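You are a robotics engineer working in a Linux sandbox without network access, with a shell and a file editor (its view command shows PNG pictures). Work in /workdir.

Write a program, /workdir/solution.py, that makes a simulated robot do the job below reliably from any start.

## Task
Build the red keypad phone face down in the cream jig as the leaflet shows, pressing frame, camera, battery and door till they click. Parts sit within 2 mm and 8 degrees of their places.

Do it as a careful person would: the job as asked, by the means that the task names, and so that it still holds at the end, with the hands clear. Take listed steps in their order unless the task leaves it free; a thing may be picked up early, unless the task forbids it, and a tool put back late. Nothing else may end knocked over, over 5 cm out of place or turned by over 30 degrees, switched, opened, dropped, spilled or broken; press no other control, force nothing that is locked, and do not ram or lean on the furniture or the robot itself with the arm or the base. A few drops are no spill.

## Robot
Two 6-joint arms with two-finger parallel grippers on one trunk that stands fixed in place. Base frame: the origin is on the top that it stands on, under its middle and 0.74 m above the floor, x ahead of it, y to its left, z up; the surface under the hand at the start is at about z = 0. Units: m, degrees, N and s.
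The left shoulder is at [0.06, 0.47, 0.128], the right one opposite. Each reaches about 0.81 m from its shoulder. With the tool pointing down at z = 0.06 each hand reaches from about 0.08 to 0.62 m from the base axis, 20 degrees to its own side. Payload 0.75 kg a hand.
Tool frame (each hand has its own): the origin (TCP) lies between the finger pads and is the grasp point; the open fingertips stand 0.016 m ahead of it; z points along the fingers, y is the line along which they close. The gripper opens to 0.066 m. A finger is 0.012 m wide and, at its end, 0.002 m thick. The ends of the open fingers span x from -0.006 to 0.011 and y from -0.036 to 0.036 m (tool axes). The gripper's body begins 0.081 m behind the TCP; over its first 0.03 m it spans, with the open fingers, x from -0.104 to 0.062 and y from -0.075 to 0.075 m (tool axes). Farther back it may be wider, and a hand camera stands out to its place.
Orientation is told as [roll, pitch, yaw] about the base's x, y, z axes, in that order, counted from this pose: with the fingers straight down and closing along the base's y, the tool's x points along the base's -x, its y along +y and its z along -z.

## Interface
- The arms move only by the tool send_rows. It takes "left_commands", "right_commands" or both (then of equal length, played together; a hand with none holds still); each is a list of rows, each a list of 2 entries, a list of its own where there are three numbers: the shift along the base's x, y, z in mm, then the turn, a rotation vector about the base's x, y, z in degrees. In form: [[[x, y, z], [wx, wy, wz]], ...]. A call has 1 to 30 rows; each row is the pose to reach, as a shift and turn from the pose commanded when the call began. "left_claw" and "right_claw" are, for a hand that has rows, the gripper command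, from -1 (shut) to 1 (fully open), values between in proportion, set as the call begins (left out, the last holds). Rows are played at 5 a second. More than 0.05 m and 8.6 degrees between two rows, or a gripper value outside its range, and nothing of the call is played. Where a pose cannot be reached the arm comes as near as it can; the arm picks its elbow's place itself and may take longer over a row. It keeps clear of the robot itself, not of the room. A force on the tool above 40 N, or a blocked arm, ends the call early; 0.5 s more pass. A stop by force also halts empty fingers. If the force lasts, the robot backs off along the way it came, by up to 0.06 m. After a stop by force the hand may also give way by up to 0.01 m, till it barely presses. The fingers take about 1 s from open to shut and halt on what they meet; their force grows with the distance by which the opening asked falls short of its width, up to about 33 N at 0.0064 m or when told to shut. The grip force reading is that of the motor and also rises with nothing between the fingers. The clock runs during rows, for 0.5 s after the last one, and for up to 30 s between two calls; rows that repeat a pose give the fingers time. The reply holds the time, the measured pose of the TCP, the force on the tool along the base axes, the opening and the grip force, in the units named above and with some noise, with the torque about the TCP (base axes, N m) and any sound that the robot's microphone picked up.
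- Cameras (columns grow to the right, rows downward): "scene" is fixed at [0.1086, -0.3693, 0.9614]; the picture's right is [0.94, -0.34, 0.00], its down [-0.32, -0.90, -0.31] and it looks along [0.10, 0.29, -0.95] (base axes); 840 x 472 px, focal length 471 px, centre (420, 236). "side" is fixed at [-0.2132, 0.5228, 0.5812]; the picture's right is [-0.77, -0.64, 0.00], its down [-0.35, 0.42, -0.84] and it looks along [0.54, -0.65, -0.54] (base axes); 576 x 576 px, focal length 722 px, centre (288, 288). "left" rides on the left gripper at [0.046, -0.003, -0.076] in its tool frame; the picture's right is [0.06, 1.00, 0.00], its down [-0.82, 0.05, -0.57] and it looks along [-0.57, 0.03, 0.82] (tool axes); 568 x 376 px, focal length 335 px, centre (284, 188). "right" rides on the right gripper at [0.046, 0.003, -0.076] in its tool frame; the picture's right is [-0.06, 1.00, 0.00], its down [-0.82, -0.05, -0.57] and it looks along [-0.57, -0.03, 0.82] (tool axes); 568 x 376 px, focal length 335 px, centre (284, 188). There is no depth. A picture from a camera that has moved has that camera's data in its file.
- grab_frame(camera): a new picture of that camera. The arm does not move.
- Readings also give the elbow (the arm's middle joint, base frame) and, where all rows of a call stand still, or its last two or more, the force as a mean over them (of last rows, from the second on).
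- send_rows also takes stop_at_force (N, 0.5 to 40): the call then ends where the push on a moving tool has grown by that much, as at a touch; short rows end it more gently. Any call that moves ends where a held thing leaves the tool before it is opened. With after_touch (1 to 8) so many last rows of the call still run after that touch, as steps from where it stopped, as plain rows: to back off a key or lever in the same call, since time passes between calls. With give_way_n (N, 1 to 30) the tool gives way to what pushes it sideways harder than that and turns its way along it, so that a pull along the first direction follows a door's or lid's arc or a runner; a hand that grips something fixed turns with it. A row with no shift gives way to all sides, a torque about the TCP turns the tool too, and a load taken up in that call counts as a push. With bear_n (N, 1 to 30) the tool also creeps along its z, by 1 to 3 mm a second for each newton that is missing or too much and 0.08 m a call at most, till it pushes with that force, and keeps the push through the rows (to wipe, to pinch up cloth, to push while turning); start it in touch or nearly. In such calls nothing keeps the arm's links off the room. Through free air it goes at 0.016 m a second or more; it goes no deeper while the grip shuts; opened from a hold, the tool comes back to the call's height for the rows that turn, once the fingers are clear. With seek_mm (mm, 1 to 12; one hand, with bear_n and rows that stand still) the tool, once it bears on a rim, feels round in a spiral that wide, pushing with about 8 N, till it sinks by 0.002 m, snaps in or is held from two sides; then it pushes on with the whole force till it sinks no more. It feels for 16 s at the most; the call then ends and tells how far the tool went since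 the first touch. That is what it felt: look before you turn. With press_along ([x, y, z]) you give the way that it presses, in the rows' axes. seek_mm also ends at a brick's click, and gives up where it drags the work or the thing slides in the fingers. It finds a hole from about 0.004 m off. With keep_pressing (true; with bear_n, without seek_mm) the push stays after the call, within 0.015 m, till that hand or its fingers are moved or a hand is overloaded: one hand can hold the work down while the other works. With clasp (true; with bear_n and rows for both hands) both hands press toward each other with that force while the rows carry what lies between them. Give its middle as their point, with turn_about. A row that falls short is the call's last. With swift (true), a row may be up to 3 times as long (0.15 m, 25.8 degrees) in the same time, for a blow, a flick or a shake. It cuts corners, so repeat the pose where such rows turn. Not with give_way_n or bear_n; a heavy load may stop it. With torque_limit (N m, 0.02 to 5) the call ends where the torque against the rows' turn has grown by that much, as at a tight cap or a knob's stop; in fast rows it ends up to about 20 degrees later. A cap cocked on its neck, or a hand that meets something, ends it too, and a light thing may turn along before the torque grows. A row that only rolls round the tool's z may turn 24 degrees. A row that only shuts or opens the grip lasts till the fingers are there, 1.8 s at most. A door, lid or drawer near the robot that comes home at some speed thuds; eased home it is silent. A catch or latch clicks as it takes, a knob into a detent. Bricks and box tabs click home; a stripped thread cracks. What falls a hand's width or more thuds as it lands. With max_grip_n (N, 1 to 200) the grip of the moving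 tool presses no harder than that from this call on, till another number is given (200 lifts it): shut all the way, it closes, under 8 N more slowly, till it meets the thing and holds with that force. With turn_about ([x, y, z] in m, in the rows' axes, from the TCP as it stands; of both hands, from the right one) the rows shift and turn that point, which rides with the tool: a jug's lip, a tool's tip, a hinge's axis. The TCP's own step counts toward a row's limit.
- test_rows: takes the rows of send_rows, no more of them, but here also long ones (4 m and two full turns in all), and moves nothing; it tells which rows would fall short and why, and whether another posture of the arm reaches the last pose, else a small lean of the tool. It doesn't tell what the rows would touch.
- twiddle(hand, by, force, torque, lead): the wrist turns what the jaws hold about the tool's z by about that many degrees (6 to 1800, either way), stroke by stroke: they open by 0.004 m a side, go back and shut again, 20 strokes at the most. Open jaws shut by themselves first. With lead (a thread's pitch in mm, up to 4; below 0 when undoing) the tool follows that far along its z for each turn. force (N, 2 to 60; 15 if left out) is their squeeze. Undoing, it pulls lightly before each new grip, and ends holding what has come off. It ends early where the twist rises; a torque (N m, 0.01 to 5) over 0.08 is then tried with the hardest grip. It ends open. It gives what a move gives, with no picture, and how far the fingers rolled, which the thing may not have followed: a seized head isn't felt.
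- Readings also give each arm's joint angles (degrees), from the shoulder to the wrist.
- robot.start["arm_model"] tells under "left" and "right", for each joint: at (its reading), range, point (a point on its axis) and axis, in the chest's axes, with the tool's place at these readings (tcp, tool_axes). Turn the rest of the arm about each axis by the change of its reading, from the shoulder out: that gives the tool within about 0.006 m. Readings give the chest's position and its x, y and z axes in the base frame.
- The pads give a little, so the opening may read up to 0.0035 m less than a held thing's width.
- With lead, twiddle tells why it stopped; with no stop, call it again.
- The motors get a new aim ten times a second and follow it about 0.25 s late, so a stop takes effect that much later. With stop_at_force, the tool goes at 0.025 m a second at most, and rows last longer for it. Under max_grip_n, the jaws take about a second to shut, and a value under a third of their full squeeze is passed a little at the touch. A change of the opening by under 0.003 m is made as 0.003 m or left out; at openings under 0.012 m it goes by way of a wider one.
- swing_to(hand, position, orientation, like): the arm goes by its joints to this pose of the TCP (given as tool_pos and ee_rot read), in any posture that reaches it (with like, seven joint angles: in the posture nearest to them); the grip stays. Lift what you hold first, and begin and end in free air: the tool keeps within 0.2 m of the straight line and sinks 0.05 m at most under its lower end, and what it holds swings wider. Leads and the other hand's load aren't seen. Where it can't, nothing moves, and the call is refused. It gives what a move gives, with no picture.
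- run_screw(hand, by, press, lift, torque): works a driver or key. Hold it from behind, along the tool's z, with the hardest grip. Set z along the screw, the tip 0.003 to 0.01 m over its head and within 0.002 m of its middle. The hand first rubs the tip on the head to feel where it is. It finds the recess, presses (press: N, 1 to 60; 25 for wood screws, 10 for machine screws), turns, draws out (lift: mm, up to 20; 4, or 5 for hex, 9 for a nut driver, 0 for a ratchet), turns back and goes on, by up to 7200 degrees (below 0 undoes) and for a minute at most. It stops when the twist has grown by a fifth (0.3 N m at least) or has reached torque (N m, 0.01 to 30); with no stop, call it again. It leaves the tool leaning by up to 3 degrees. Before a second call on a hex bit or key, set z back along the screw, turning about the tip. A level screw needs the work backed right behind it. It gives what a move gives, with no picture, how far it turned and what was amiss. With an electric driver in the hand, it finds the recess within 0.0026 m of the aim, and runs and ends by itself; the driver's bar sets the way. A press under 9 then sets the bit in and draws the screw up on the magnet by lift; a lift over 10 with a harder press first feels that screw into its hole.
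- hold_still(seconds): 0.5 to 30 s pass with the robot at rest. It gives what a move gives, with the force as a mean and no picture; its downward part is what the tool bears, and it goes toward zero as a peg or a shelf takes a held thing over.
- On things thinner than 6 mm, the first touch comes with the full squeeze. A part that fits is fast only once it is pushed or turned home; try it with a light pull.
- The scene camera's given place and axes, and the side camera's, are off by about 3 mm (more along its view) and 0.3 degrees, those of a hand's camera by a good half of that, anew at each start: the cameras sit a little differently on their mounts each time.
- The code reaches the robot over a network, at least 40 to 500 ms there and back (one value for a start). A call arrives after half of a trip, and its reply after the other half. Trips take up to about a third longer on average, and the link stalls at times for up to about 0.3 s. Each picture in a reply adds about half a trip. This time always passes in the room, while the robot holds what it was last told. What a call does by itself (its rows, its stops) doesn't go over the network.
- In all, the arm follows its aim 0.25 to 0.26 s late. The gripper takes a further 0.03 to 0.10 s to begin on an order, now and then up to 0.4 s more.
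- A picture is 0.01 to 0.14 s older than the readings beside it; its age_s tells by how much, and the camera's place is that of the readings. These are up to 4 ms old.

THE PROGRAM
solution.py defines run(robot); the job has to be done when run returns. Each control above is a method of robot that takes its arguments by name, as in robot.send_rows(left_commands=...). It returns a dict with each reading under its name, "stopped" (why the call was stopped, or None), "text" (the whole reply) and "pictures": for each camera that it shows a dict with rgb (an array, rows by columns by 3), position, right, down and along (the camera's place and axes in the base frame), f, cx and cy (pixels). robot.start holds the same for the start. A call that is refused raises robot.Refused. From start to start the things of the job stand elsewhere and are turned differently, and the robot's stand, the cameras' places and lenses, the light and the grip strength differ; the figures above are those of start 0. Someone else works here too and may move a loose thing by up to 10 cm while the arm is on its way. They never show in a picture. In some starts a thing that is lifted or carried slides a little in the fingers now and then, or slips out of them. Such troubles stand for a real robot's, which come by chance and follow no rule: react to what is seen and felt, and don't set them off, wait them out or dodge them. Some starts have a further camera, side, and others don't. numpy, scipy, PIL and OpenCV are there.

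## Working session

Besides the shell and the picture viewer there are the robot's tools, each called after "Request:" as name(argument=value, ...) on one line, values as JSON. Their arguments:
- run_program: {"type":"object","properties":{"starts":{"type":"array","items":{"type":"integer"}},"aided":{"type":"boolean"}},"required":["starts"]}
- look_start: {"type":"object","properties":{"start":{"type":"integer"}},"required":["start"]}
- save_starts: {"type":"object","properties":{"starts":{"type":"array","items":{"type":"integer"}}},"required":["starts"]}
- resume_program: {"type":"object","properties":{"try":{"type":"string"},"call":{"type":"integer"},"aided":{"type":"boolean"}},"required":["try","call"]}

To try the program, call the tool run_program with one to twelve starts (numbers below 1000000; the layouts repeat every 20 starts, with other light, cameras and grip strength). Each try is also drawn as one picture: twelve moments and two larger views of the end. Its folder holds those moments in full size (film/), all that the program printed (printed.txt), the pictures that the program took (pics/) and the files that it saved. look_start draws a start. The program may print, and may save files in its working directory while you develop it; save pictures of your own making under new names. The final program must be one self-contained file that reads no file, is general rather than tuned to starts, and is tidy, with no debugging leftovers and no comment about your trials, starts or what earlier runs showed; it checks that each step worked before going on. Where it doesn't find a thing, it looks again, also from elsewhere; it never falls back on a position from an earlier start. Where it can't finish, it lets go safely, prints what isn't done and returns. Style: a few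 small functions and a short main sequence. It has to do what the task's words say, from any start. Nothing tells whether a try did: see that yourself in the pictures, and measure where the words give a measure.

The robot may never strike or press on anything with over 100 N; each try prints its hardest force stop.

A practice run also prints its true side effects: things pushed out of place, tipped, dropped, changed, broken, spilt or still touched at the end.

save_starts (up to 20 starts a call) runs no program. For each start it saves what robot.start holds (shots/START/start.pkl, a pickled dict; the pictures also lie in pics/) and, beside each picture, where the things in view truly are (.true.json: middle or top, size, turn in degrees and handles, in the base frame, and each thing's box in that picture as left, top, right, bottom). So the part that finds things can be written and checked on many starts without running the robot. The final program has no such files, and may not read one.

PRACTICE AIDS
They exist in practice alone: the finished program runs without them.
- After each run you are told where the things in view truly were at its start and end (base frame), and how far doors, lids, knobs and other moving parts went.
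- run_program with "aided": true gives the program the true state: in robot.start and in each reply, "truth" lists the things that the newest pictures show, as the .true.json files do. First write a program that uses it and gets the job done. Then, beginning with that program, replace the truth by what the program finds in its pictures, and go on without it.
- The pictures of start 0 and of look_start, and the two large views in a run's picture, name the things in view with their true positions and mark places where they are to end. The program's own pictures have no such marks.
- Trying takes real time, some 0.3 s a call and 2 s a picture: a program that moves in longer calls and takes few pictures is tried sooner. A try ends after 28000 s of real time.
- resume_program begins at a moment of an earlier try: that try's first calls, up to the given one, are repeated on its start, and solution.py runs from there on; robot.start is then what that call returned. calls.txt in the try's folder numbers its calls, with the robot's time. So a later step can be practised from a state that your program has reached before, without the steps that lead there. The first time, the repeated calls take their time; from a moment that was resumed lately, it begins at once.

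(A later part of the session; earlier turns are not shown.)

```bash
cd /workdir; cat src/b_vision.py src/c_parts.py
```

```text
# ---------------------------------------------------------------- seeing

def camera_pose(picture):
    axes = np.transpose([picture["right"], picture["down"], picture["along"]])
    return pose(1000 * np.array(picture["position"]), Rotation.from_matrix(axes).as_matrix())


class View:
    """A picture, the pose of its camera, and the pixels in which nothing is in the way."""

    def __init__(self, picture):
        self.image = cv2.GaussianBlur(np.asarray(picture["rgb"], "f4") / 255, (0, 0), .5)
        self.focal, self.centre = picture["f"], np.array([picture["cx"], picture["cy"]]) - .5
        self.pose = camera_pose(picture)
        self.clear = np.zeros(self.image.shape[:2], "f4")
        self.clear[3:-3, 3:-3] = 1

    def pixels(self, seen):
        """Pixels of points that are given in the camera's axes."""
        return seen[..., :2] / np.maximum(seen[..., 2:], 1) * self.focal + self.centre

    def without(self, *bodies):
        """This view, blind to what lies behind convex bodies given by their corners."""
        view = copy.copy(self)
        view.clear = self.clear.copy()
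        for corners in bodies:
            outline = cv2.convexHull(np.int32(np.round(self.pixels(carry(inv(self.pose), corners)))))
            cv2.fillConvexPoly(view.clear, outline, 0)
            cv2.polylines(view.clear, [outline], True, 0, 5)
        return view


def lookup(image, pixels, how=cv2.INTER_CUBIC):
    return cv2.remap(image, np.float32(pixels), None, how)


def facing(edges, eye):
    """The edge points as they show from a place: a side that faces it shows its foot."""
    near = (eye[0] - edges[:, 0]) * edges[:, 5] > (eye[1] - edges[:, 1]) * edges[:, 4]
    return np.c_[edges[:, :2], np.where(near, edges[:, 3], edges[:, 2])]


def trace(view, edges, T, reach):
    """Looks across each edge of a thing at T, in the camera's axes, for its colour change.

    Gives the offsets in pixels, their slopes with the thing's pose, and which are shown and found."""
    points = facing(edges, inv(T)[:3, 3])
    seen = carry(T, points)
    at = view.pixels(seen)
    along = view.pixels(carry(T, points + .1 * edges[:, 4:7])) - at
    along /= norm(along)[:, None] + 1e-9
    across = along[:, ::-1] * (-1, 1)
    steps = np.arange(-reach - 1, reach + 1.01, .25)
    strip = at[:, None] + across[:, None] * steps[:, None]
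    colours = sum(lookup(view.image, strip + k * along[:, None]) for k in (-.8, 0, .8)) / 3
    level = np.einsum("nsc,nc->ns", colours, edges[:, 7:])
    rise = level[:, 4:] - level[:, :-4]
    a, b, c, steps = rise[:, :-2], rise[:, 1:-1], rise[:, 2:], steps[3:-3]
    merit = b * (b >= a) * (b > c) * np.exp(-(steps / reach) ** 2)
    best = np.arange(len(edges)), merit.argmax(1)
    offset = steps[best[1]] + np.clip((a - c)[best] / (2 * (a - 2 * b + c)[best] - 1e-9), -.5, .5) / 4
    shown = (lookup(view.clear, at[None], cv2.INTER_LINEAR)[0] > .99) & (seen[:, 2] > 20)
    slope = np.c_[across * view.focal, -np.sum(across * (at - view.centre), 1)] / seen[:, 2:] @ T[:3, :3]
    faint = np.clip(.05 * colours.mean((1, 2)), .006, .015)
    return offset, np.c_[slope, np.cross(points, slope) * RAD], shown, shown & (merit[best] > faint)


def local_gap(A, B):
    return gap(inv(B) @ A, np.eye(4))


class Sighting:
    """The pose of a thing in one view, fitted to its edges from a guess with a known spread."""

    def __init__(self, view, edges, guess, spread, reaches=(4, 3, 2, 1.5, 1.5)):
        start = T = inv(view.pose) @ guess
        prior = np.diag(1. / np.square(spread))
        for reach in reaches:
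            offset, slope, shown, found = trace(view, edges, T, reach)
            step = np.zeros(6)
            for _ in range(5):
                weight = found / (1 + ((offset - slope @ step) / max(.5, .3 * reach)) ** 2) ** 2 * 4
                firm, pull = slope.T * weight @ slope, slope.T * weight @ offset
                step = np.linalg.solve(firm + prior, pull - prior @ local_gap(T, start))
            T = T @ nudge(step)
        self.seen, self.pose = T, view.pose @ T
        self.shown = shown.mean()
        self.score = np.sum(found & (abs(offset - slope @ step) < .7)) / max(shown.sum(), 16)
        ray = inv(T)[:3, 3] / np.ptp(edges[:, :2], axis=0).max()
        doubt = np.diag([.13, .13, .13, .08, .08, .04]) ** 2
        doubt[:3, :3] += np.outer(ray, ray) * .2 ** 2
        soften = np.linalg.inv(np.eye(6) + firm @ doubt)
        self.firm, self.pull = soften @ firm, soften @ (pull - firm @ step)


def adjust(sightings, predict, spread):
    """The unknowns, each about 0 within its spread, with which predict() best gives the sightings."""
    def misses(x):
        return np.array([local_gap(T, s.seen) for T, s in zip(predict(x), sightings)])

    x, prior = np.zeros(len(spread)), np.diag(1. / np.square(spread))
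    for _ in range(4):
        miss = misses(x)
        slopes = np.stack([(misses(x + d) - miss) / .01 for d in .01 * np.eye(len(x))], -1)
        firm = prior + sum(J.T @ s.firm @ J for J, s in zip(slopes, sightings))
        pull = sum(J.T @ (s.pull - s.firm @ m) for J, m, s in zip(slopes, miss, sightings))
        x = x + np.linalg.solve(firm, pull - prior @ x)
    return x


def search(view, edges, near, radius, sweep=360):
    """Slides and turns a thing's edges over the level of the pose near; gives the best score and pose."""
    size, level = norm(edges[:, :2]).max(), np.median(edges[:, 2])
    eye = (inv(near) @ view.pose)[:3, 3]
    cell = max(norm(eye) / view.focal, size / 45, radius / 250)
    count, rim = int(radius / cell), int(1.3 * size / cell) + 4
    axis = cell * np.arange(-count - rim, count + rim + 1)
    ground = np.stack([*np.meshgrid(axis, axis), np.full((len(axis),) * 2, level)], -1)
    at = view.pixels(carry(inv(view.pose) @ near, ground))
    blur = .5 * cell * view.focal / norm(eye)
    plan, clear = lookup(cv2.GaussianBlur(view.image, (0, 0), blur), at), lookup(view.clear, at, cv2.INTER_LINEAR)

    @functools.cache
    def response(change, way):
        shade = plan @ np.float32(change)
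        gx, gy = cv2.Sobel(shade, -1, 1, 0, scale=1 / 8), cv2.Sobel(shade, -1, 0, 1, scale=1 / 8)
        steep = np.hypot(gx, gy) + 1e-6
        agree = (gx * float(np.cos(way * np.pi / 8)) + gy * float(np.sin(way * np.pi / 8))) / steep
        return cv2.GaussianBlur(agree * agree * agree * steep / (steep + .015) * clear, (0, 0), .6)

    edges, side, best = edges[::len(edges) // 250 + 1], 2 * count + 1, (-1, near)
    turns = int(sweep * RAD * size / cell / 1.5) + 1
    for yaw in sweep * ((np.arange(turns) + .5) / turns - .5):
        points = carry(flat(yaw=yaw), facing(edges, carry(flat(yaw=-yaw), eye)))
        points += (eye - points) * (level - points[:, 2:]) / (eye[2] - points[:, 2:])
        ways = np.round((np.arctan2(-edges[:, 4], edges[:, 5]) + yaw * RAD) * 8 / np.pi) % 16
        total = np.zeros((side, side), "f4")
        for (u, v), way, change in zip(np.int32(np.round(points[:, :2] / cell)) + rim, ways, edges[:, 7:]):
            total += response(tuple(change), way)[v:v + side, u:u + side]
        _, top, _, (u, v) = cv2.minMaxLoc(total)
        if top / len(edges) > best[0]:
            best = top / len(edges), near @ flat(cell * (u - count), cell * (v - count), 0, yaw)
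    return best


# ---------------------------------------------------------------- the kit
# A thing's origin is the middle of its underside (the jig's: of its top); x points to the phone's top end.

class Thing:
    def __init__(self, name, size, edges, period=360):
        self.name, self.size, self.edges, self.period = name, np.array(size, float), np.vstack(edges), period
        self.pose = None        # where it was last seen
        self.built = None       # its pose on the jig, once it is in
        self.offset = np.eye(4)  # its pose on its seat
        self.post = None        # its place on the small parts' rest

    def corners(self, T):
        return carry(T, np.array(list(itertools.product((-.5, .5), (-.5, .5), (0, 1)))) * self.size)

    def goes(self, base, seat, rim, tips, top, grip=9, click=False):
        """Its seat on another thing, and the height over it at which all is clear of the seat's rim; how
        high on it the fingertips hold it, and how hard; how high its middle is, where they press it."""
        self.base, self.seat, self.rim, self.click = base, flat(*seat), rim, click
        self.tips, self.top, self.grip = tips, top, grip
        return self


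def board_outline(z=1):
    corners = [(-44, -21.4), (47.5, -21.4), (47.5, -16), (53, -16), (53, 16), (47.5, 16), (47.5, 21.4),
               (-44, 21.4), (-44, 16), (-53, 16), (-53, -16), (-44, -16)]
    return [line((*a, z), (*b, z), (1, -1, 0), 0) for a, b in zip(corners, corners[1:] + corners[:1])]


def kit():
    """The jig, and the parts in the leaflet's order."""
    three, gold_edge = (-1, 0, 1), (-1, -.8, -.2)
    jig = Thing("jig", (146, 70, 4), [
        panel(0, 0, 0, 146, 70, (-1, -.6, -.3), 5.2),
        *(disc(67.5 * i, 29 * j, 1, 2.85, (1, 0, -1), count=12) for i in (-1, 1) for j in (-1, 1))], 180)
    housing = Thing("front housing", (112, 48, 5), [
        panel(0, 0, 4.2, 111.8, 47.9, FROM_RED, 5.5, 1.5), panel(21.9, 0, 2.3, 37.9, 30.9, TO_RED),
        *(panel(7.7 * i - 37.55, 11.35 * j + .15, 2.3, 6.3, 10, TO_RED, 1.5) for i in range(5) for j in three)])
    display = Thing("display", (41, 34, 2.7), [
        panel(0, 0, 2.7, 41, 34, DARKER, 1.5, 0), line((-19, -9.1, 2.7), (-9, -9.1, 2.7), (0, .5, 1)),
        line((-7.9, -8, 2.7), (-7.9, 8, 2.7), (0, .5, 1)), line((-9, 9.1, 2.7), (-19, 9.1, 2.7), (0, .5, 1))])
    keymat = Thing("keymat", (40, 36.2, 2.7), [
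        panel(0, 0, 2.7, 40, 36.2, DARKER, 2), disc(14.6, 0, 3.1, 5, (1, 1, .5)),
        *(disc(7.7 * i - 15.6, 11.35 * j, 3.1, 1.3, LIGHTER, count=6) for i in range(4) for j in three)])
    microphone = Thing("microphone", (8, 8, 3), [
        panel(0, 0, 3, 8, 8, FROM_BLUE, 1.2, 0), disc(0, 0, 3, 2.2, (-1, -.2, 1), count=12)], 90)
    earpiece = Thing("earpiece", (7, 12, 3), [
        panel(0, 0, 3, 7, 12, (1, .7, .3), 1.2, 0), panel(0, 0, 3, 4.4, 8.3, gold_edge)], 180)
    board = Thing("circuit board", (106, 42.8, 2.4), [
        *board_outline(), panel(22, 0, 2.3, 28, 38, DARKER), panel(-19, 0, 1.9, 14, 16, (0, 1, 0), foot=1),
        panel(-49.5, 0, 2.4, 5.9, 7.9, DARKER)])
    frame = Thing("middle frame", (112, 48, 7), [
        panel(0, 0, 6, 111.8, 47.7, LIGHTER, 5.5, 0), panel(0, 0, 7.3, 29.7, 19.7, DARKER, 2),
        *(panel(3 * i - 5, 2.53 * j, 6.15, 3.3, 1.5, gold_edge, .3) for i in (-1, 1) for j in three),
        *(disc(26.5, 9.4 + 3.5 * j, 9.3, 1, gold_edge, count=4) for j in three)])
    camera = Thing("camera", (9, 9, 5), [
        panel(0, 0, 3.9, 9, 9, (1, .3, -1.2), .8, 0), disc(0, 0, 6, 1.8, (1, .7, -1.7), count=24)], 90)
    motor = Thing("vibration motor", (10, 10, 3), [
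        disc(0, 0, 3, 4.9, (-.5, -.8, -1), count=20), disc(0, 0, 3, 3.35, (-.2, 0, 1))], 0)
    speaker = Thing("loudspeaker", (17.8, 17.8, 4.5), [
        disc(0, 0, 4.2, 8.9, (1, .7, .3), 0, 28), disc(0, 0, 4.6, 6, DARKER, count=24)], 0)
    sim = Thing("SIM card", (25, 15, .8), [
        panel(0, 0, .8, 25, 15, FROM_GOLD, 2.9, 0), panel(-8.56, 0, .8, 5, 13, FROM_BLUE)])
    battery = Thing("battery", (53, 34, 4.6), [
        panel(-2.3, 0, 4.6, 48.4, 34, DARKER), line((26.5, -16, 4.6), (26.5, 3, 4.6), (1, .6, 0), 0),
        *(panel(25.1, 9.5 + 3.5 * j, 4.6, 3.25, 2.35, gold_edge, .4) for j in three)])
    door = Thing("battery door", (112, 48, 7.5), [
        panel(0, 0, 5.8, 112, 48, FROM_RED, 5.5, 0), disc(42.4, 0, 7.6, 4.9, (0, -1, -1)),
        disc(42.4, 0, 7.6, 3.7, LIGHTER), *(panel(3 * i - 48.4, -9, 7.7, 1.3, 12, TO_RED, .3) for i in range(5))])
    for part, post in ((earpiece, (-50, -82)), (microphone, (0, -82)), (camera, (50, -82)), (speaker, (-50, -8)),
                       (motor, (5, -8)), (sim, (55, -8)), (battery, (0, 70))):
        part.post = flat(*post)
    return jig, [
        housing.goes(jig, (0, 0, 0), rim=4, tips=.3, top=4.2, grip=14),
        display.goes(housing, (22, 0, 1.85), rim=2.9, tips=-.9, top=3.3),
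        keymat.goes(housing, (-22, 0, 1.75), rim=3, tips=-.6, top=3.5, grip=6),
        microphone.goes(housing, (-49, 0, 1.7), rim=3, tips=-.9, top=3.5),
        earpiece.goes(housing, (49, 0, 1.7), rim=3, tips=-.9, top=3.5),
        board.goes(housing, (0, 0, 5.9), rim=2, tips=-1.1, top=1),
        frame.goes(housing, (0, 0, 4), rim=4.8, tips=1.8, top=6, grip=16, click=True),
        camera.goes(frame, (42, 0, 6), rim=3, tips=-.9, top=6, click=True),
        motor.goes(frame, (-41, 12, 6), rim=3, tips=-.7, top=3),
        speaker.goes(frame, (-41, -9, 6), rim=3, tips=-.5, top=4.6),
        sim.goes(frame, (0, 0, 5.9), rim=2.2, tips=-1.1, top=.6, grip=5),
        battery.goes(frame, (0, 0, 7.4), rim=2.6, tips=-.6, top=4.6, grip=14, click=True),
        door.goes(frame, (0, 0, 6), rim=4.3, tips=1.5, top=7.5, grip=14, click=True)]
```

```bash
cd /workdir; cat dev/x2.py; cat dev/mk.py; cat dev/off.py; cat dev/q1.py; cat dev/q3.py; cat dev/stats.py; for s in 4; do echo == $s; grep -v "rec #" runs/030_start$s/printed.txt | cut -c1-200 | tail -70; done
```

```text
def main(robot):
    b = Bench(robot); b.survey()
    for arm in b.arms[::-1]: calibrate(b.use(arm), b.jig)
    save(b)
    for p in b.parts: b.fit(p)
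    b.use(None)
    print('ALL DONE')
import sys,lib
s=lib.build()
if sys.argv[1:]!=['final']:
    s+=open('/workdir/dev/hooks.py').read()+(open(sys.argv[1]).read() if sys.argv[1:] else '')
open('/workdir/solution.py','w').write(s);compile(s,'s','exec');print(len(s.split('\n')),'lines')
import lib;S=lib.module()
import pickle,numpy as np,cv2,glob,types
from scipy.spatial.transform import Rotation
np.set_printoptions(precision=2,suppress=True,linewidth=200)
def p6(T): return np.r_[T[:3,3],Rotation.from_matrix(T[:3,:3]).as_euler('xyz',degrees=True)]
def calls(run):
    out=[];f=open(f'/workdir/runs/{run}/calls.pkl','rb')
    while True:
        try: out.append(pickle.load(f))
        except Exception: return out
def views(run): return pickle.load(open(f'/workdir/runs/{run}/views.pkl','rb'))
def state(run,n=None):
    fs=sorted(glob.glob(f'/workdir/runs/{run}/state_*.pkl'),key=lambda f:int(f.split('_')[-1][:-4]))
    st=pickle.load(open(fs[-1] if n is None else f'/workdir/runs/{run}/state_{n}.pkl','rb'));A={}
    for d in st['arms']:
        a=S.Arm.__new__(S.Arm);a.__dict__.update(d);A[a.side]=a
    return A,st
def view(C,rec,arm=None):
    n,side,q,op,T=rec;v=S.View(C[n][2]['pictures'][side]);v.pose=T if arm is None else arm.camera_at(q,arm.error)
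    if arm is None: return v
    v.bare=v.without();H=arm.hand_at(q)
    return v.without(*[S.carry(H,S.finger(b,op,s)) for b in(S.BLADE,S.KNUCKLE) for s in(1,-1)])
def bgr(v,g=.8): return np.ascontiguousarray((np.clip(v.image,0,1)**g*255).astype('u1')[:,:,::-1])
def overlay(v,items,box=None,k=2,g=.8):
    a=bgr(v,g);a[v.clear<.5]//=2
    x0,y0,x1,y1=box or (0,0,a.shape[1],a.shape[0]);a=cv2.resize(a[y0:y1,x0:x1],None,fx=k,fy=k,interpolation=cv2.INTER_CUBIC)
    for edges,T in items:
        Tc=S.inv(v.pose)@T;d,J,sh,ok=S.trace(v,edges,Tc,1.5)
        for u,e,o,s in zip(v.pixels(S.carry(Tc,S.facing(edges,S.inv(Tc)[:3,3]))),d,ok,sh):
            if s: cv2.circle(a,tuple(np.round(((u-(x0,y0)+.5)*k-.5)*16).astype(int).tolist()),14,(0,255,0) if o and abs(e)<.7 else (0,0,255),-1,cv2.LINE_AA,4)
    return a
from mont import mont
def rect(v,T,z,box,k=10,g=.6):
    x0,x1,y0,y1=box
    X,Y=np.meshgrid(np.arange(x0,x1,1/k),np.arange(y1,y0,-1/k));P=np.stack([X,Y,0*X+z],-1)
    a=S.lookup(v.image,v.pixels(S.carry(S.inv(v.pose)@T,P)));a=np.ascontiguousarray((np.clip(a,0,1)**g*255).astype('u1')[:,:,::-1])
    for x in range(int(np.ceil(x0)),int(x1)+1):
        u=int((x-x0)*k);cv2.line(a,(u,0),(u,9 if x%5==0 else 4),(0,255,255),1)
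        if x%10==0: cv2.putText(a,str(x),(u-8,22),0,.4,(0,255,255),1)
    for y in range(int(np.ceil(y0)),int(y1)+1):
        u=int((y1-y)*k);cv2.line(a,(0,u),(9 if y%5==0 else 4,u),(0,255,255),1)
        if y%10==0: cv2.putText(a,str(y),(11,u+4),0,.4,(0,255,255),1)
    return a
def jigviews(run,stn=None,lo=0):
    """views of a run with pose given in the jig's frame"""
    C=calls(run);A,st=state(run,stn);jig,_=S.kit();out=[]
    for rec in views(run):
        if rec[0]<lo: continue
        arm=A[rec[1]];v=view(C,rec,arm);j=S.Sighting(v,jig.edges,arm.jig,(1.5,1.5,1,.3,.3,.5),(6,4,3,2,1.5,1.5))
        v.pose=S.inv(j.pose)@v.pose;v.n=rec[0];v.j=j;v.off=S.local_gap(j.pose,arm.jig);out.append(v)
    return out
def fitedges(vs,f,x0,free=None,T=np.eye(4),verbose=True):
    x=np.array(x0,float);free=list(range(len(x))) if free is None else free
    for reach in (5,3,2,1.5,1.5):
        rows=[];rhs=[];E=f(*x);tot=0
        for v in vs:
            Tc=S.inv(v.pose)@T;d,J,sh,ok=S.trace(v,E,Tc,reach);eye=S.inv(Tc)[:3,3];P=S.facing(E,eye);tot+=sh.sum()
            cols=[]
            for i in free:
                y=x.copy();y[i]+=1e-3;E2=f(*y)
                if len(E2)!=len(E): y[i]-=2e-3;E2=f(*y);cols.append(np.sum(J[:,:3]*(P-S.facing(E2,eye)),1)/1e-3)
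                else: cols.append(np.sum(J[:,:3]*(S.facing(E2,eye)-P),1)/1e-3)
            rows.append(np.array(cols).T[ok]);rhs.append(d[ok])
        J=np.vstack(rows);d=np.concatenate(rhs);s=np.zeros(len(free))
        for _ in range(6):
            w=1/(1+((d-J@s)/max(.5,.3*reach))**2)**2;H=J.T*w@J+np.eye(len(free))*.5;s=np.linalg.solve(H,J.T*w@d)
        x[free]+=s
    r=d-J@s
    if verbose: print(x,'in %.2f med %.2f'%(np.sum(abs(r)<.7)/tot,np.median(abs(r))))
    return x
from off import *
import sys
run=sys.argv[1];a,b=int(sys.argv[2]),int(sys.argv[3]);side=sys.argv[4]
C=calls(run);A,st=state(run);arm=A[side];arm.robot=None
for n in range(a,b):
    name,kw,r=C[n]
    if name=='grab_frame':
        print(n,'grab',[(t['name'][:8],np.round(np.array(t['centre'])*1000,1),t['foot_top_z'],t['yaw'],t['tilt']) for t in r.get('truth',[]) if sys.argv[5] in t['name']]);continue
    arm.read(r);print(n,name[:5],len(kw.get(side+'_commands',[])),'t%.1f'%r['t'],p6(S.inv(arm.jig)@arm.hand),arm.q.round(2),np.array(r[side+'_wrist_force']),'%.1f'%arm.opening,r[side+'_grasp_force'])
from off import *
import sys
run=sys.argv[1];C=calls(run);ims=[];ns=[int(a) for a in sys.argv[2].split(',')];box=[int(a) for a in sys.argv[3].split(',')] if len(sys.argv)>3 else (184,130,384,330)
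base=int(sys.argv[4]) if len(sys.argv)>4 else 0
for n in ns:
    p=list(C[n-base][2]['pictures'].values())[0];v=S.View(p);a=bgr(v,.6)[box[1]:box[3],box[0]:box[2]];k=min(3,1500/min(len(ns),3)/a.shape[1]);ims.append(cv2.resize(a,None,fx=k,fy=k,interpolation=cv2.INTER_CUBIC))
mont(ims,min(3,len(ims)),'a.png',[str(n) for n in ns])
import sys,re,glob,collections,numpy as np
Z=collections.defaultdict(list);H=collections.defaultdict(list);N=collections.defaultdict(list)
for pat in sys.argv[1:]:
  for f in sorted(glob.glob('/workdir/runs/%s*/printed.txt'%pat)):
    name=None
    for l in open(f):
        m=re.match(r' located #(\d+) (.*) (left|right) \[(.*?)\] true \[(.*?)\]',l)
        if m: name=m[2];n0=int(m[1]);Z[name].append(float(m[4].split()[2])-round(float(m[5].split()[2])))
        m=re.match(r' press #\d+ (?:height )?(\S+)',l)
        if m and name: H[name].append(float(m[1]))
        m=re.match(r'FIT #(\d+)',l)
        if m and name: N[name].append(int(m[1])-n0)
np.set_printoptions(precision=1,suppress=True,linewidth=200)
for k in Z: print('%-16s z %5.2f sd %.2f  press %5.2f sd %.2f calls'%(k,np.median(Z[k]),np.std(Z[k]),np.median(H[k] or [9]),np.std(H[k] or [0])),np.array(N[k]))
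== 4
   settle True 4 calls [-0.21  0.25 -0.47  0.03 -0.29 -0.12]
   aim #223 0.81 hold [ -5.36  -0.11   1.03  -0.09 -26.87 179.88] on seat [  7.01  -0.06   3.48  -0.03 -16.2   -0.12] base [-0.16 -0.44 -0.16] true [ 259. -140.   17.   21.  -91.   11.]
   settle True 6 calls [-0.23 -0.1  -0.01 -0.09 -0.14 -0.04]
   aim #230 0.68 hold [  1.94  -0.04  -2.19  -0.07 -31.38 179.9 ] on seat [-8.15 -0.02  4.07  0.04 -4.21 -0.24] base [-0.01 -0.39 -0.05] true [ 260. -134.   18.   24.  -90.   27.]
   settle False 12 calls [ 0.56 -0.57 -0.47 -0.11 -0.16  0.28]
   aim #243 0.61 hold [  2.02   0.01  -2.24  -0.07 -31.4  179.89] on seat [-1.12  0.36  4.56  0.27  0.15  0.21] base [ 0.17 -0.39 -0.08] true [ 260. -142.   18.   24.  -90.   32.]
   settle True 5 calls [ 0.2  -0.16  0.1  -0.04  0.12  0.09]
   aim #249 0.81 hold [ -5.43   0.1    1.19  -0.06 -23.45 179.83] on seat [ 8.2   0.03  4.2   0.03  7.8  -0.  ] base [ 0.17 -0.39 -0.08] true [ 260. -143.   18.   25.  -90.   31.]
   settle True 7 calls [ 0.12 -0.01  0.55 -0.03  0.24  0.2 ]
   aim #257 0.60 hold [ -5.38   0.1    1.26  -0.08 -34.88 179.82] on seat [  0.06  -0.15   4.23   0.09 -11.64   0.13] base [ 0.32 -0.13 -0.02] true [ 260. -134.   18.   23.  -90.   23.]
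   settle True 10 calls [ 0.6  -0.02  0.38 -0.16 -0.04  0.44]
   aim #268 0.75 hold [ -5.19   0.1    1.14  -0.08 -40.39 179.84] on seat [-0.68  0.1   4.44  0.4  -5.39  0.41] base [ 0.13 -0.29 -0.18] true [ 260. -135.   19.   25.  -89.   35.]
   settle False 12 calls [-0.12  0.61 -0.05  0.05 -0.08  0.24]
   aim #281 0.79 hold [ -8.84   0.11   4.21  -0.14 -53.53 179.82] on seat [  5.34  -0.7    3.59   0.03 -13.1    0.05] base [-0.15 -0.16 -0.05] true [ 259. -136.   18.   25.  -90.   40.]
   settle True 5 calls [-0.28 -0.04 -0.22 -0.18  0.29  0.23]
   aim #287 0.68 hold [ -8.81   0.11   4.11  -0.15 -53.58 179.81] on seat [-0.87  0.05  2.49  0.15 -0.39  0.07] base [ 0.42 -0.21 -0.07] true [ 260. -132.   18.   26.  -90.   53.]
Setback with the earpiece: the hand does not come to rest over the seat
   aim #291 0.67 hold [ -8.17   0.11   1.51  -0.17 -68.   179.9 ] on seat [ -4.65   1.51  12.11   0.49 -14.52   0.48] base [ 0.95 -0.27 -0.04] true [ 261. -130.   29.   36.  -89.   54.]
   settle True 3 calls [ 0.71 -0.7  -0.79 -0.06  0.02  0.2 ]
   settle False 12 calls [ 3.55 -0.22  0.02  0.11 -0.92  0.52]
   aim #307 0.65 hold [ -8.78   0.11   3.77  -0.14 -53.85 179.77] on seat [-1.49  1.65  6.44  0.12 14.8   0.16] base [ 0.95 -0.22 -0.05] true [ 260. -136.   24.   32.  -89.   69.]
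   settle True 3 calls [-2.35 -0.08 -1.83  0.33  0.26 -0.08]
   aim #311 0.60 hold [-10.59   0.26   4.25  -0.11 -59.53 179.79] on seat [ 2.53 -2.2  -1.03 -0.25 -5.71  0.09] base [0.77 0.18 0.19] true [ 259. -135.   16.   24.  -90.   54.]
   settle True 9 calls [-0.89  0.1  -0.37  0.04  0.3  -0.05]
   aim #321 0.62 hold [ -9.26   0.27  -0.9   -0.13 -69.83 179.84] on seat [ -5.3    0.2    0.55  -0.04 -10.54   0.11] base [0.64 0.31 0.14] true [ 261. -133.   20.   28.  -90.   59.]
   settle False 12 calls [ 5.03  0.58  0.31  0.39 -1.01  0.36]
   aim #334 0.19 hold [ -8.97   0.25  -0.78  -0.19 -69.82 179.84] on seat [-2.22  0.93  8.24  0.19  0.64  0.51] base [ 0.67  0.02 -0.05] true [ 260. -139.   28.   36.  -89.   71.]
   settle False 12 calls [ 6.35 -1.9  -0.14 -0.19 -0.81  0.55]
   aim #347 0.27 hold [ -9.72   0.28  -0.89  -0.19 -69.8  179.84] on seat [-1.67  2.44  7.96  0.56  0.89  0.25] base [ 0.64 -0.07 -0.2 ] true [ 261. -139.   28.   36.  -88.   71.]
   ! #352 send_rows stopped in row 3 (right hand): the force on the tool passed its limit at 40 N (the readings are from after the stop); the commanded pose is now the measured one ['stopped in row 3 
Setback with the earpiece: stopped in row 3 (right hand): the force on the tool passed its limit at 40 N (the readings are from after the stop); the commanded pose is now the measured one
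   aim #356 0.67 hold [-11.58   0.13   1.45  -0.17 -56.82 179.76] on seat [ 1.69 -1.43  4.85 -0.83 11.86  0.09] base [ 0.67 -0.2  -0.22] true [ 258. -139.   26.   34.  -92.   69.]
   settle True 20 calls [-0.02  0.04 -0.42 -0.08  0.39 -0.12]
   settle False 12 calls [ 2.36  0.25 -0.14 -0.01  0.14  0.33]
   aim #389 0.43 hold [-16.37   0.16   6.65  -0.4  -72.85 179.92] on seat [  6.77  -1.66   3.79   0.22 -15.87   0.15] base [ 0.48  0.21 -0.08] true [ 259. -134.   25.   33.  -89.   57.]
   settle False 12 calls [ 5.86 -3.22  1.16 -0.34 -0.79  0.54]
   aim #402 0.47 hold [-15.68   0.11   3.35  -0.27 -61.42 179.84] on seat [-6.44  4.51  8.15  0.68 11.79  0.18] base [ 0.49 -0.34 -0.55] true [ 264. -130.   34.   41.  -87.   74.]
   settle True 2 calls [ 0.06 -0.07 -0.16  0.12  0.13  0.11]
   aim #405 0.50 hold [ -17.45    0.13    4.47   -0.61  -76.11 -179.79] on seat [  3.21  -0.99   2.06   0.03 -14.38   0.01] base [ 0.46  0.27 -0.18] true [ 260. -133.   27.   34.  -90.   62.]
   ! #409 send_rows stopped in row 3 (right hand): the force on the tool passed its limit at 40 N (the readings are from after the stop); the commanded pose is now the measured one ['stopped in row 3 
Setback with the earpiece: stopped in row 3 (right hand): the force on the tool passed its limit at 40 N (the readings are from after the stop); the commanded pose is now the measured one
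   aim #413 0.53 hold [ -18.6    -0.17    9.91  -46.31  -89.77 -134.23] on seat [  2.81  -1.96   8.35  -0.24 -17.47   0.65] base [ 0.7   0.7  -0.52] true [ 259. -132.   35.   42.  -91.   73.]
   settle True 7 calls [-0.65  0.76 -1.08  0.04  0.25  0.1 ]
   settle False 12 calls [ 4.44  1.42 -0.26  0.71 -0.98  0.54]
Traceback (most recent call last):
  File "solution.py", line 1070, in run
    try: (main or final_run)(SPY)
         ~~~~~~~~~~~~~~~~~~~^^^^^
  File "solution.py", line 1085, in main
    for p in b.parts: b.fit(p)
                      ~~~~~^^^
  File "solution.py", line 1025, in new
    n0 = SPY.n; r = old(*a, **k); fn(r, n0, *a, **k); return r
                    ~~~^^^^^^^^^
  File "solution.py", line 919, in fit
    self.place(part)
    ~~~~~~~~~~^^^^^^
  File "solution.py", line 845, in place
    goal = self.aim(part)
  File "solution.py", line 1025, in new
    n0 = SPY.n; r = old(*a, **k); fn(r, n0, *a, **k); return r
                    ~~~^^^^^^^^^
  File "solution.py", line 835, in aim
    return self.over(part, self.seat(view.without(part.corners(seen.pose)), part))
           ~~~~~~~~~^^^^^^^^^^^^^^^^^^^^^^^^^^^^^^^^^^^^^^^^^^^^^^^^^^^^^^^^^^^^^^
  File "solution.py", line 827, in over
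    raise Trouble("the %s cannot be held over its seat" % part.name)
<run_path>.Trouble: the earpiece cannot be held over its seat

calls 433 sim 656.2 real 779 cpu 39 fitted 4                                                                                                                                                            
```

```bash
cd /workdir; cat dev/hooks.py; grep -v "rec #" runs/030_start4/printed.txt | cut -c1-220 | sed 's/ *$//' | head -75
```

```text
# ======== dev hooks
import pickle, time, os, traceback
np.set_printoptions(precision=2, suppress=True, linewidth=200)
NM={'display':'display module','keymat':'rubber keymat','circuit board':'keypad circuit board','camera':'camera module','SIM card':'sim card','battery':'keypad battery'}
class Spy:
    def __init__(s, robot):
        s.r, s.start, s.Refused, s.n, s.truth, s.t = robot, robot.start, robot.Refused, BASE, {}, 0
        s.f = open('calls.pkl', 'wb'); pickle.dump(('start', {}, robot.start), s.f)
    def __getattr__(s, name):
        def call(**kw):
            try: r = getattr(s.r, name)(**kw)
            except s.Refused as e:
                s.n += 1; print('   REFUSED', name, e); pickle.dump((name, kw, None), s.f); raise
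            s.n += 1; s.last = r; s.t = r.get('t', s.t); pickle.dump((name, kw, r), s.f); s.f.flush()
            for t in r.get('truth') or []: s.truth[t['name']] = t
            extra = [l for l in r['text'].split('\n') if not l.startswith(('t:', 'left', 'right', 'chest', 'stops so far')) and l.strip()]
            if name != 'grab_frame' and (extra or r['stopped']): print('   ! #%d' % s.n, name, r['stopped'], extra)
            return r
        return call
SPY = None; VIEWS = []; VERB = 1
def p6(T): return np.r_[T[:3, 3], Rotation.from_matrix(T[:3, :3]).as_euler('xyz', degrees=True)]
def tr(name):
    t = SPY.truth.get(NM.get(name, name))
    return t and np.r_[np.array(t['centre'][:2]) * 1000, np.array(t['foot_top_z']) * 1000, t['yaw'], t['tilt']].round(1)
def after(owner, name, fn):
    old = owner[name] if isinstance(owner, dict) else getattr(owner, name)
    def new(*a, **k):
        n0 = SPY.n; r = old(*a, **k); fn(r, n0, *a, **k); return r
    if isinstance(owner, dict): owner[name] = new
    else: setattr(owner, name, new)
LAST = [0, 0]; SIGHTS = []
def _s(r, n0, s, view, edges, guess, *a, **k):
    LAST[:] = s, guess; SIGHTS.append(s)
    if VERB > 1: print('     sight n%d score %.2f shown %.2f' % (len(edges), s.score, s.shown), local_gap(s.pose, guess))
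after(Sighting, '__init__', _s)
after(Arm, 'settle', lambda r, n0, s, goal, *a, **k: VERB and print('   settle %s %d calls' % (r, SPY.n - n0), local_gap(s.hand, goal)))
INH = [None]
after(globals(), 'in_hand', lambda r, n0, *a: INH.__setitem__(0, r))
SEAT = [None]
after(Bench, 'seat', lambda r, n0, *a: SEAT.__setitem__(0, r))
after(Bench, 'aim', lambda r, n0, s, p: VERB and print('   aim #%d' % SPY.n, '%.2f' % INH[0].score, 'hold', p6(s.held), 'on seat', local_gap(s.busy.hand @ s.held, SEAT[0]), 'base', p6(p.base.built)[[0, 1, 5]], 'true', tr(p.name)))
after(Arm, 'look', lambda r, n0, s: VIEWS.append((SPY.n - BASE, s.side, s.q.copy(), s.opening, r.pose)))
after(globals(), 'calibrate', lambda r, n0, arm, jig: print('cal', arm.side, arm.error, p6(arm.jig), 't', SPY.t))
after(Bench, 'locate', lambda r, n0, s, p: print(' located #%d' % SPY.n, p.name, s.busy.side, p6(p.pose)[[0, 1, 2, 5]], 'true', tr(p.name)))
after(Bench, 'pick', lambda r, n0, s, p: print(' picked #%d' % SPY.n, 'width %.1f' % s.busy.opening, 'force', s.busy.reply[s.busy.side + '_grasp_force'], 'hold', p6(s.held)))
after(globals(), 'recognise', lambda r, n0, v, p, *a, **k: VERB and print('   rec #%d' % SPY.n, p.name, r and '%.2f' % r.score, r and p6(r.pose)))
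after(Bench, 'inspect', lambda r, n0, s, p: print(' inspect #%d' % SPY.n, 'miss %.2f' % r[1], ' '.join('%.2f' % x.score for x in SIGHTS[-2:]), p6(p.offset)[[0, 1, 5]], 'true', tr(p.name)))
after(Bench, 'press', lambda r, n0, s, p, *a: print(' press #%d' % SPY.n, 'height %.2f' % r, 'F', FORCE[-2]))
after(globals(), 'triangulate', lambda r, n0, *a: VERB and print('   tri %.2f' % r[1], p6(r[0])))
FORCE = []; FITS = []
after(Arm, 'bear', lambda r, n0, s, q, f, *a: FORCE.append(-f[2]))
def _f(r, n0, s, p):
    FITS.append(p); print('FIT #%d t%.0f' % (SPY.n, SPY.t), p.name); save(s)
after(Bench, 'fit', _f)
def save(b):
    r = b.robot; b.robot = None
    for a in b.arms: a.robot = None
    import io
    st = dict(arms=[dict(a.__dict__) for a in b.arms], busy=b.busy and b.busy.side, things=[(t.pose, t.built) for t in [b.jig] + b.parts])
    pickle.dump(st, open('state_%d.pkl' % (SPY.n), 'wb')); b.robot = r
    for a in b.arms: a.robot = r
def restore(robot, path):
    st = pickle.load(open(path, 'rb')); b = Bench.__new__(Bench); b.robot = robot; b.jig, b.parts = kit(); b.held = None; b.arms = []
    for d in st['arms']:
        a = Arm.__new__(Arm); a.__dict__.update(d); a.robot = robot; a.clicks = 0; b.arms.append(a)
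    b.busy = {a.side: a for a in b.arms}.get(st['busy'])
    for t, (T, B) in zip([b.jig] + b.parts, st['things']): t.pose, t.built = T, B
    return b
BASE = 0; final_run = run; main = None
def run(robot):
    global SPY
    SPY = Spy(robot); t0 = time.time()
    try: (main or final_run)(SPY)
    except Exception: print(traceback.format_exc()[-1200:])
    pickle.dump(VIEWS, open('views.pkl', 'wb')); print('calls', SPY.n, 'sim', SPY.t, 'real %.0f' % (time.time() - t0), 'cpu %.0f' % time.process_time(), 'fitted', len(FITS), ' ' * 3000)

def orbit(b, arm, places, stances, dist=128):
    b.use(arm)
    for place in places:
        for st in stances:
            goal = arm.vantage(carry(arm.jig, place), dist, *st)
            goal = raised(goal, max(0, 36 - goal[2, 3]))
            if arm.joints(goal) is not None and not intrusion(goal): arm.travel(goal, OPEN); arm.look()
cal right [ 0.36 -0.49 -0.16 -0.26  0.21  2.99 -0.4   0.9   1.4   0.04  0.05 -0.01 -0.41  0.32] [258.64 -89.33  11.98   0.     0.   -89.63] t 62.5
cal left [ 0.77  0.46 -0.06 -0.76  0.07 -2.27 -0.12  1.89  1.18  0.02  0.25 -0.19  0.01 -0.35] [254.68 -91.25  11.55   0.01  -0.02 -90.43] t 89.3
   tri 0.85 [116.49 138.29  16.27  -0.21  -0.09 -96.67]
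 located #48 front housing right [116.49 138.29  16.27 -96.67] true [119. 138.  16.  23. -97.   0.]
   settle True 5 calls [-0.21 -0.37  0.22 -0.11 -0.24  0.09]
 picked #55 width 47.3 force 12.0 hold [  0.42  -0.    -3.24   0.   -11.97 180.  ]
   aim #57 0.96 hold [  0.64  -0.06  -3.     0.32 -12.03 179.81] on seat [ 0.65  0.56 15.92  0.36 -0.09 -0.13] base [0. 0. 0.] true [261. -91.  28.  36. -90.   0.]
   settle True 3 calls [ 0.54 -0.74 -0.7  -0.09  0.13  0.03]
   settle True 5 calls [ 0.05 -0.16  0.   -0.1  -0.05  0.17]
   aim #66 0.93 hold [  0.57  -0.07  -2.94   0.3  -12.18 179.81] on seat [ 0.38 -0.03  4.05  0.02 -0.07  0.05] base [0. 0. 0.] true [260. -90.  16.  24. -90.   0.]
 inspect #71 miss 0.10 0.97 0.97 [ 0.06 -0.02  0.09] true [260. -90.  12.  19. -90.   0.]
   settle True 2 calls [ 0.37  0.71  0.81  0.03  0.05 -0.15]
 press #78 height -0.19 F 3
 inspect #80 miss 0.13 0.94 0.94 [0.04 0.06 0.08] true [260. -90.  12.  19. -90.   0.]
FIT #80 t150 front housing
   tri 0.82 [189.47  90.21  17.91  -3.22   0.29 -96.4 ]
 located #84 display right [189.47  90.21  17.91 -96.4 ] true [192.  90.  16.  19. -97.   0.]
   settle True 8 calls [-0.55 -0.02  0.19  0.17  0.54 -0.09]
 picked #94 width 33.3 force 8.9 hold [ -0.37   0.     2.32   0.    -2.81 180.  ]
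   aim #96 0.90 hold [  0.56  -0.07   2.08  -0.08  -2.56 179.96] on seat [ 0.9  -0.99 17.31 -0.09  0.18 -0.23] base [0.22 0.04 0.05] true [ 259. -113.   30.   33.  -90.    0.]
   settle True 5 calls [-0.27  0.02 -0.79 -0.25 -0.19 -0.07]
   settle True 3 calls [-0.17  0.11 -0.49 -0.17 -0.05 -0.12]
   aim #105 0.86 hold [  1.24  -0.05   1.63  -0.15  -4.01 179.99] on seat [-0.84  0.38  4.31  0.08 -1.43 -0.02] base [ 0.6  -0.38 -0.04] true [ 260. -112.   17.   20.  -90.    1.]
   settle True 2 calls [ 0.15 -0.14 -0.2  -0.04  0.06 -0.05]
   aim #108 0.92 hold [   1.28   -0.12    1.5    -0.23   -3.95 -179.98] on seat [ 0.11  0.04  4.82 -0.15  0.   -0.03] base [ 0.64 -0.35 -0.05] true [ 260. -113.   17.   21.  -90.    1.]
 inspect #113 miss 0.28 0.96 0.96 [-0.28 -0.06 -0.23] true [ 260. -112.   13.   16.  -90.    0.]
   settle True 7 calls [ 0.02  0.23  0.29  0.19  0.19 -0.01]
 press #125 height -0.31 F 3
 inspect #127 miss 0.30 0.97 0.97 [-0.3  -0.09 -0.25] true [ 260. -112.   13.   16.  -90.    0.]
FIT #127 t219 display
   tri 0.84 [197.74 164.3   16.72  -0.73  -0.19 -97.74]
 located #133 keymat left [197.74 164.3   16.72 -97.74] true [201. 165.  16.  19. -97.   0.]
   settle True 3 calls [-0.09  0.59  0.11  0.24 -0.06 -0.09]
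 picked #138 width 35.7 force 5.7 hold [ 0.71 -0.   -0.29  0.    8.85  0.  ]
   aim #140 0.91 hold [ 0.74  0.12 -0.33  0.45  8.73 -0.09] on seat [-3.57 -3.04 10.01  0.35  0.26 -0.57] base [ 0.07 -0.29  0.08] true [256. -65.  22.  27. -90.   2.]
   settle True 2 calls [ 0.73 -0.47 -0.96  0.03 -0.08 -0.25]
   settle True 5 calls [-0.07 -0.03 -0.53  0.12 -0.16 -0.12]
   aim #148 0.95 hold [ 0.72  0.14 -0.38  0.62  8.96 -0.02] on seat [ 0.54  0.12  3.02  0.26  0.1  -0.05] base [-0.33 -0.28  0.07] true [260. -69.  16.  20. -90.   1.]
   settle True 1 calls [-0.32 -0.22 -0.31  0.16  0.33 -0.09]
   aim #150 0.93 hold [ 0.78  0.12 -0.42  0.63  8.77 -0.09] on seat [ 0.09 -0.29  3.12  0.2   0.18 -0.13] base [-0.99 -0.27  0.08] true [259. -68.  16.  20. -90.   1.]
 inspect #155 miss 0.30 0.94 0.94 [ 0.18 -0.26 -0.11] true [259. -68.  13.  17. -90.   0.]
   settle True 2 calls [-0.62 -0.03 -1.12  0.07 -0.02  0.15]
 press #162 height -0.61 F 3
 inspect #164 miss 0.33 0.91 0.91 [ 0.06 -0.31 -0.05] true [259. -68.  13.  17. -90.   0.]
FIT #164 t277 keymat
   tri 0.92 [ 138.65 -231.74   15.95   -1.47   -2.37  -98.9 ]
 located #170 microphone right [ 138.65 -231.74   15.95  -98.9 ] true [ 139. -232.   16.   19.  -99.    0.]
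   settle True 5 calls [-0.09  0.06 -0.02 -0.09 -0.03  0.05]
 picked #177 width 7.0 force 16.4 hold [  1.22   0.     0.81   0.     0.16 180.  ]
   aim #179 0.88 hold [  2.    -0.01   0.39   0.    -8.01 180.  ] on seat [-0.39  1.31 13.04  0.11 -8.49 -0.17] base [-0.46 -0.26  0.07] true [261. -41.  28.  31. -90.   1.]
   settle True 1 calls [ 0.54 -0.83 -0.74 -0.17  0.06 -0.1 ]
   settle True 11 calls [-0.13 -0.02  0.46 -0.17 -0.09 -0.14]
   aim #192 0.69 hold [  2.15  -0.04   0.38  -0.    -8.02 179.99] on seat [-0.25  0.33  4.94  0.16  0.11 -0.17] base [-0.46 -0.26  0.07] true [260. -41.  19.  23. -90.   9.]
 inspect #197 miss 0.42 0.67 0.67 [-0.03  0.32 -1.5 ] true [260. -41.  13.  16. -90.   0.]
   settle True 2 calls [-0.65 -0.27 -0.11 -0.01 -0.01  0.21]
 press #204 height -0.29 F 3
 inspect #206 miss 0.15 0.62 0.62 [-0.04  0.09 -0.94] true [260. -41.  13.  16. -90.   0.]
FIT #206 t342 microphone
   tri 0.80 [ 146.52 -182.31   16.32   -1.39    3.07  -98.01]
 located #210 earpiece right [ 146.52 -182.31   16.32  -98.01] true [ 147. -182.   16.   19.  -99.    0.]
   settle True 2 calls [ 0.07  0.45  0.16 -0.13 -0.06  0.01]
 picked #214 width 11.3 force 10.5 hold [  0.42  -0.     0.64   0.     0.04 180.  ]
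   aim #216 0.68 hold [  1.79  -0.02   1.15  -0.06 -10.4  179.85] on seat [  1.88  -0.76   9.35  -0.34 -10.95  -0.4 ] base [-0.16 -0.44 -0.16] true [ 259. -142.   22.   25.  -91.    1.]
   settle True 2 calls [-0.36  0.32 -0.42  0.28  0.24 -0.24]
   settle True 4 calls [-0.21  0.25 -0.47  0.03 -0.29 -0.12]
   aim #223 0.81 hold [ -5.36  -0.11   1.03  -0.09 -26.87 179.88] on seat [  7.01  -0.06   3.48  -0.03 -16.2   -0.12] base [-0.16 -0.44 -0.16] true [ 259. -140.   17.   21.  -91.   11.]
   settle True 6 calls [-0.23 -0.1  -0.01 -0.09 -0.14 -0.04]
   aim #230 0.68 hold [  1.94  -0.04  -2.19  -0.07 -31.38 179.9 ] on seat [-8.15 -0.02  4.07  0.04 -4.21 -0.24] base [-0.01 -0.39 -0.05] true [ 260. -134.   18.   24.  -90.   27.]
   settle False 12 calls [ 0.56 -0.57 -0.47 -0.11 -0.16  0.28]
   aim #243 0.61 hold [  2.02   0.01  -2.24  -0.07 -31.4  179.89] on seat [-1.12  0.36  4.56  0.27  0.15  0.21] base [ 0.17 -0.39 -0.08] true [ 260. -142.   18.   24.  -90.   32.]
   settle True 5 calls [ 0.2  -0.16  0.1  -0.04  0.12  0.09]
   aim #249 0.81 hold [ -5.43   0.1    1.19  -0.06 -23.45 179.83] on seat [ 8.2   0.03  4.2   0.03  7.8  -0.  ] base [ 0.17 -0.39 -0.08] true [ 260. -143.   18.   25.  -90.   31.]
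   settle True 7 calls [ 0.12 -0.01  0.55 -0.03  0.24  0.2 ]
   aim #257 0.60 hold [ -5.38   0.1    1.26  -0.08 -34.88 179.82] on seat [  0.06  -0.15   4.23   0.09 -11.64   0.13] base [ 0.32 -0.13 -0.02] true [ 260. -134.   18.   23.  -90.   23.]
   settle True 10 calls [ 0.6  -0.02  0.38 -0.16 -0.04  0.44]
```

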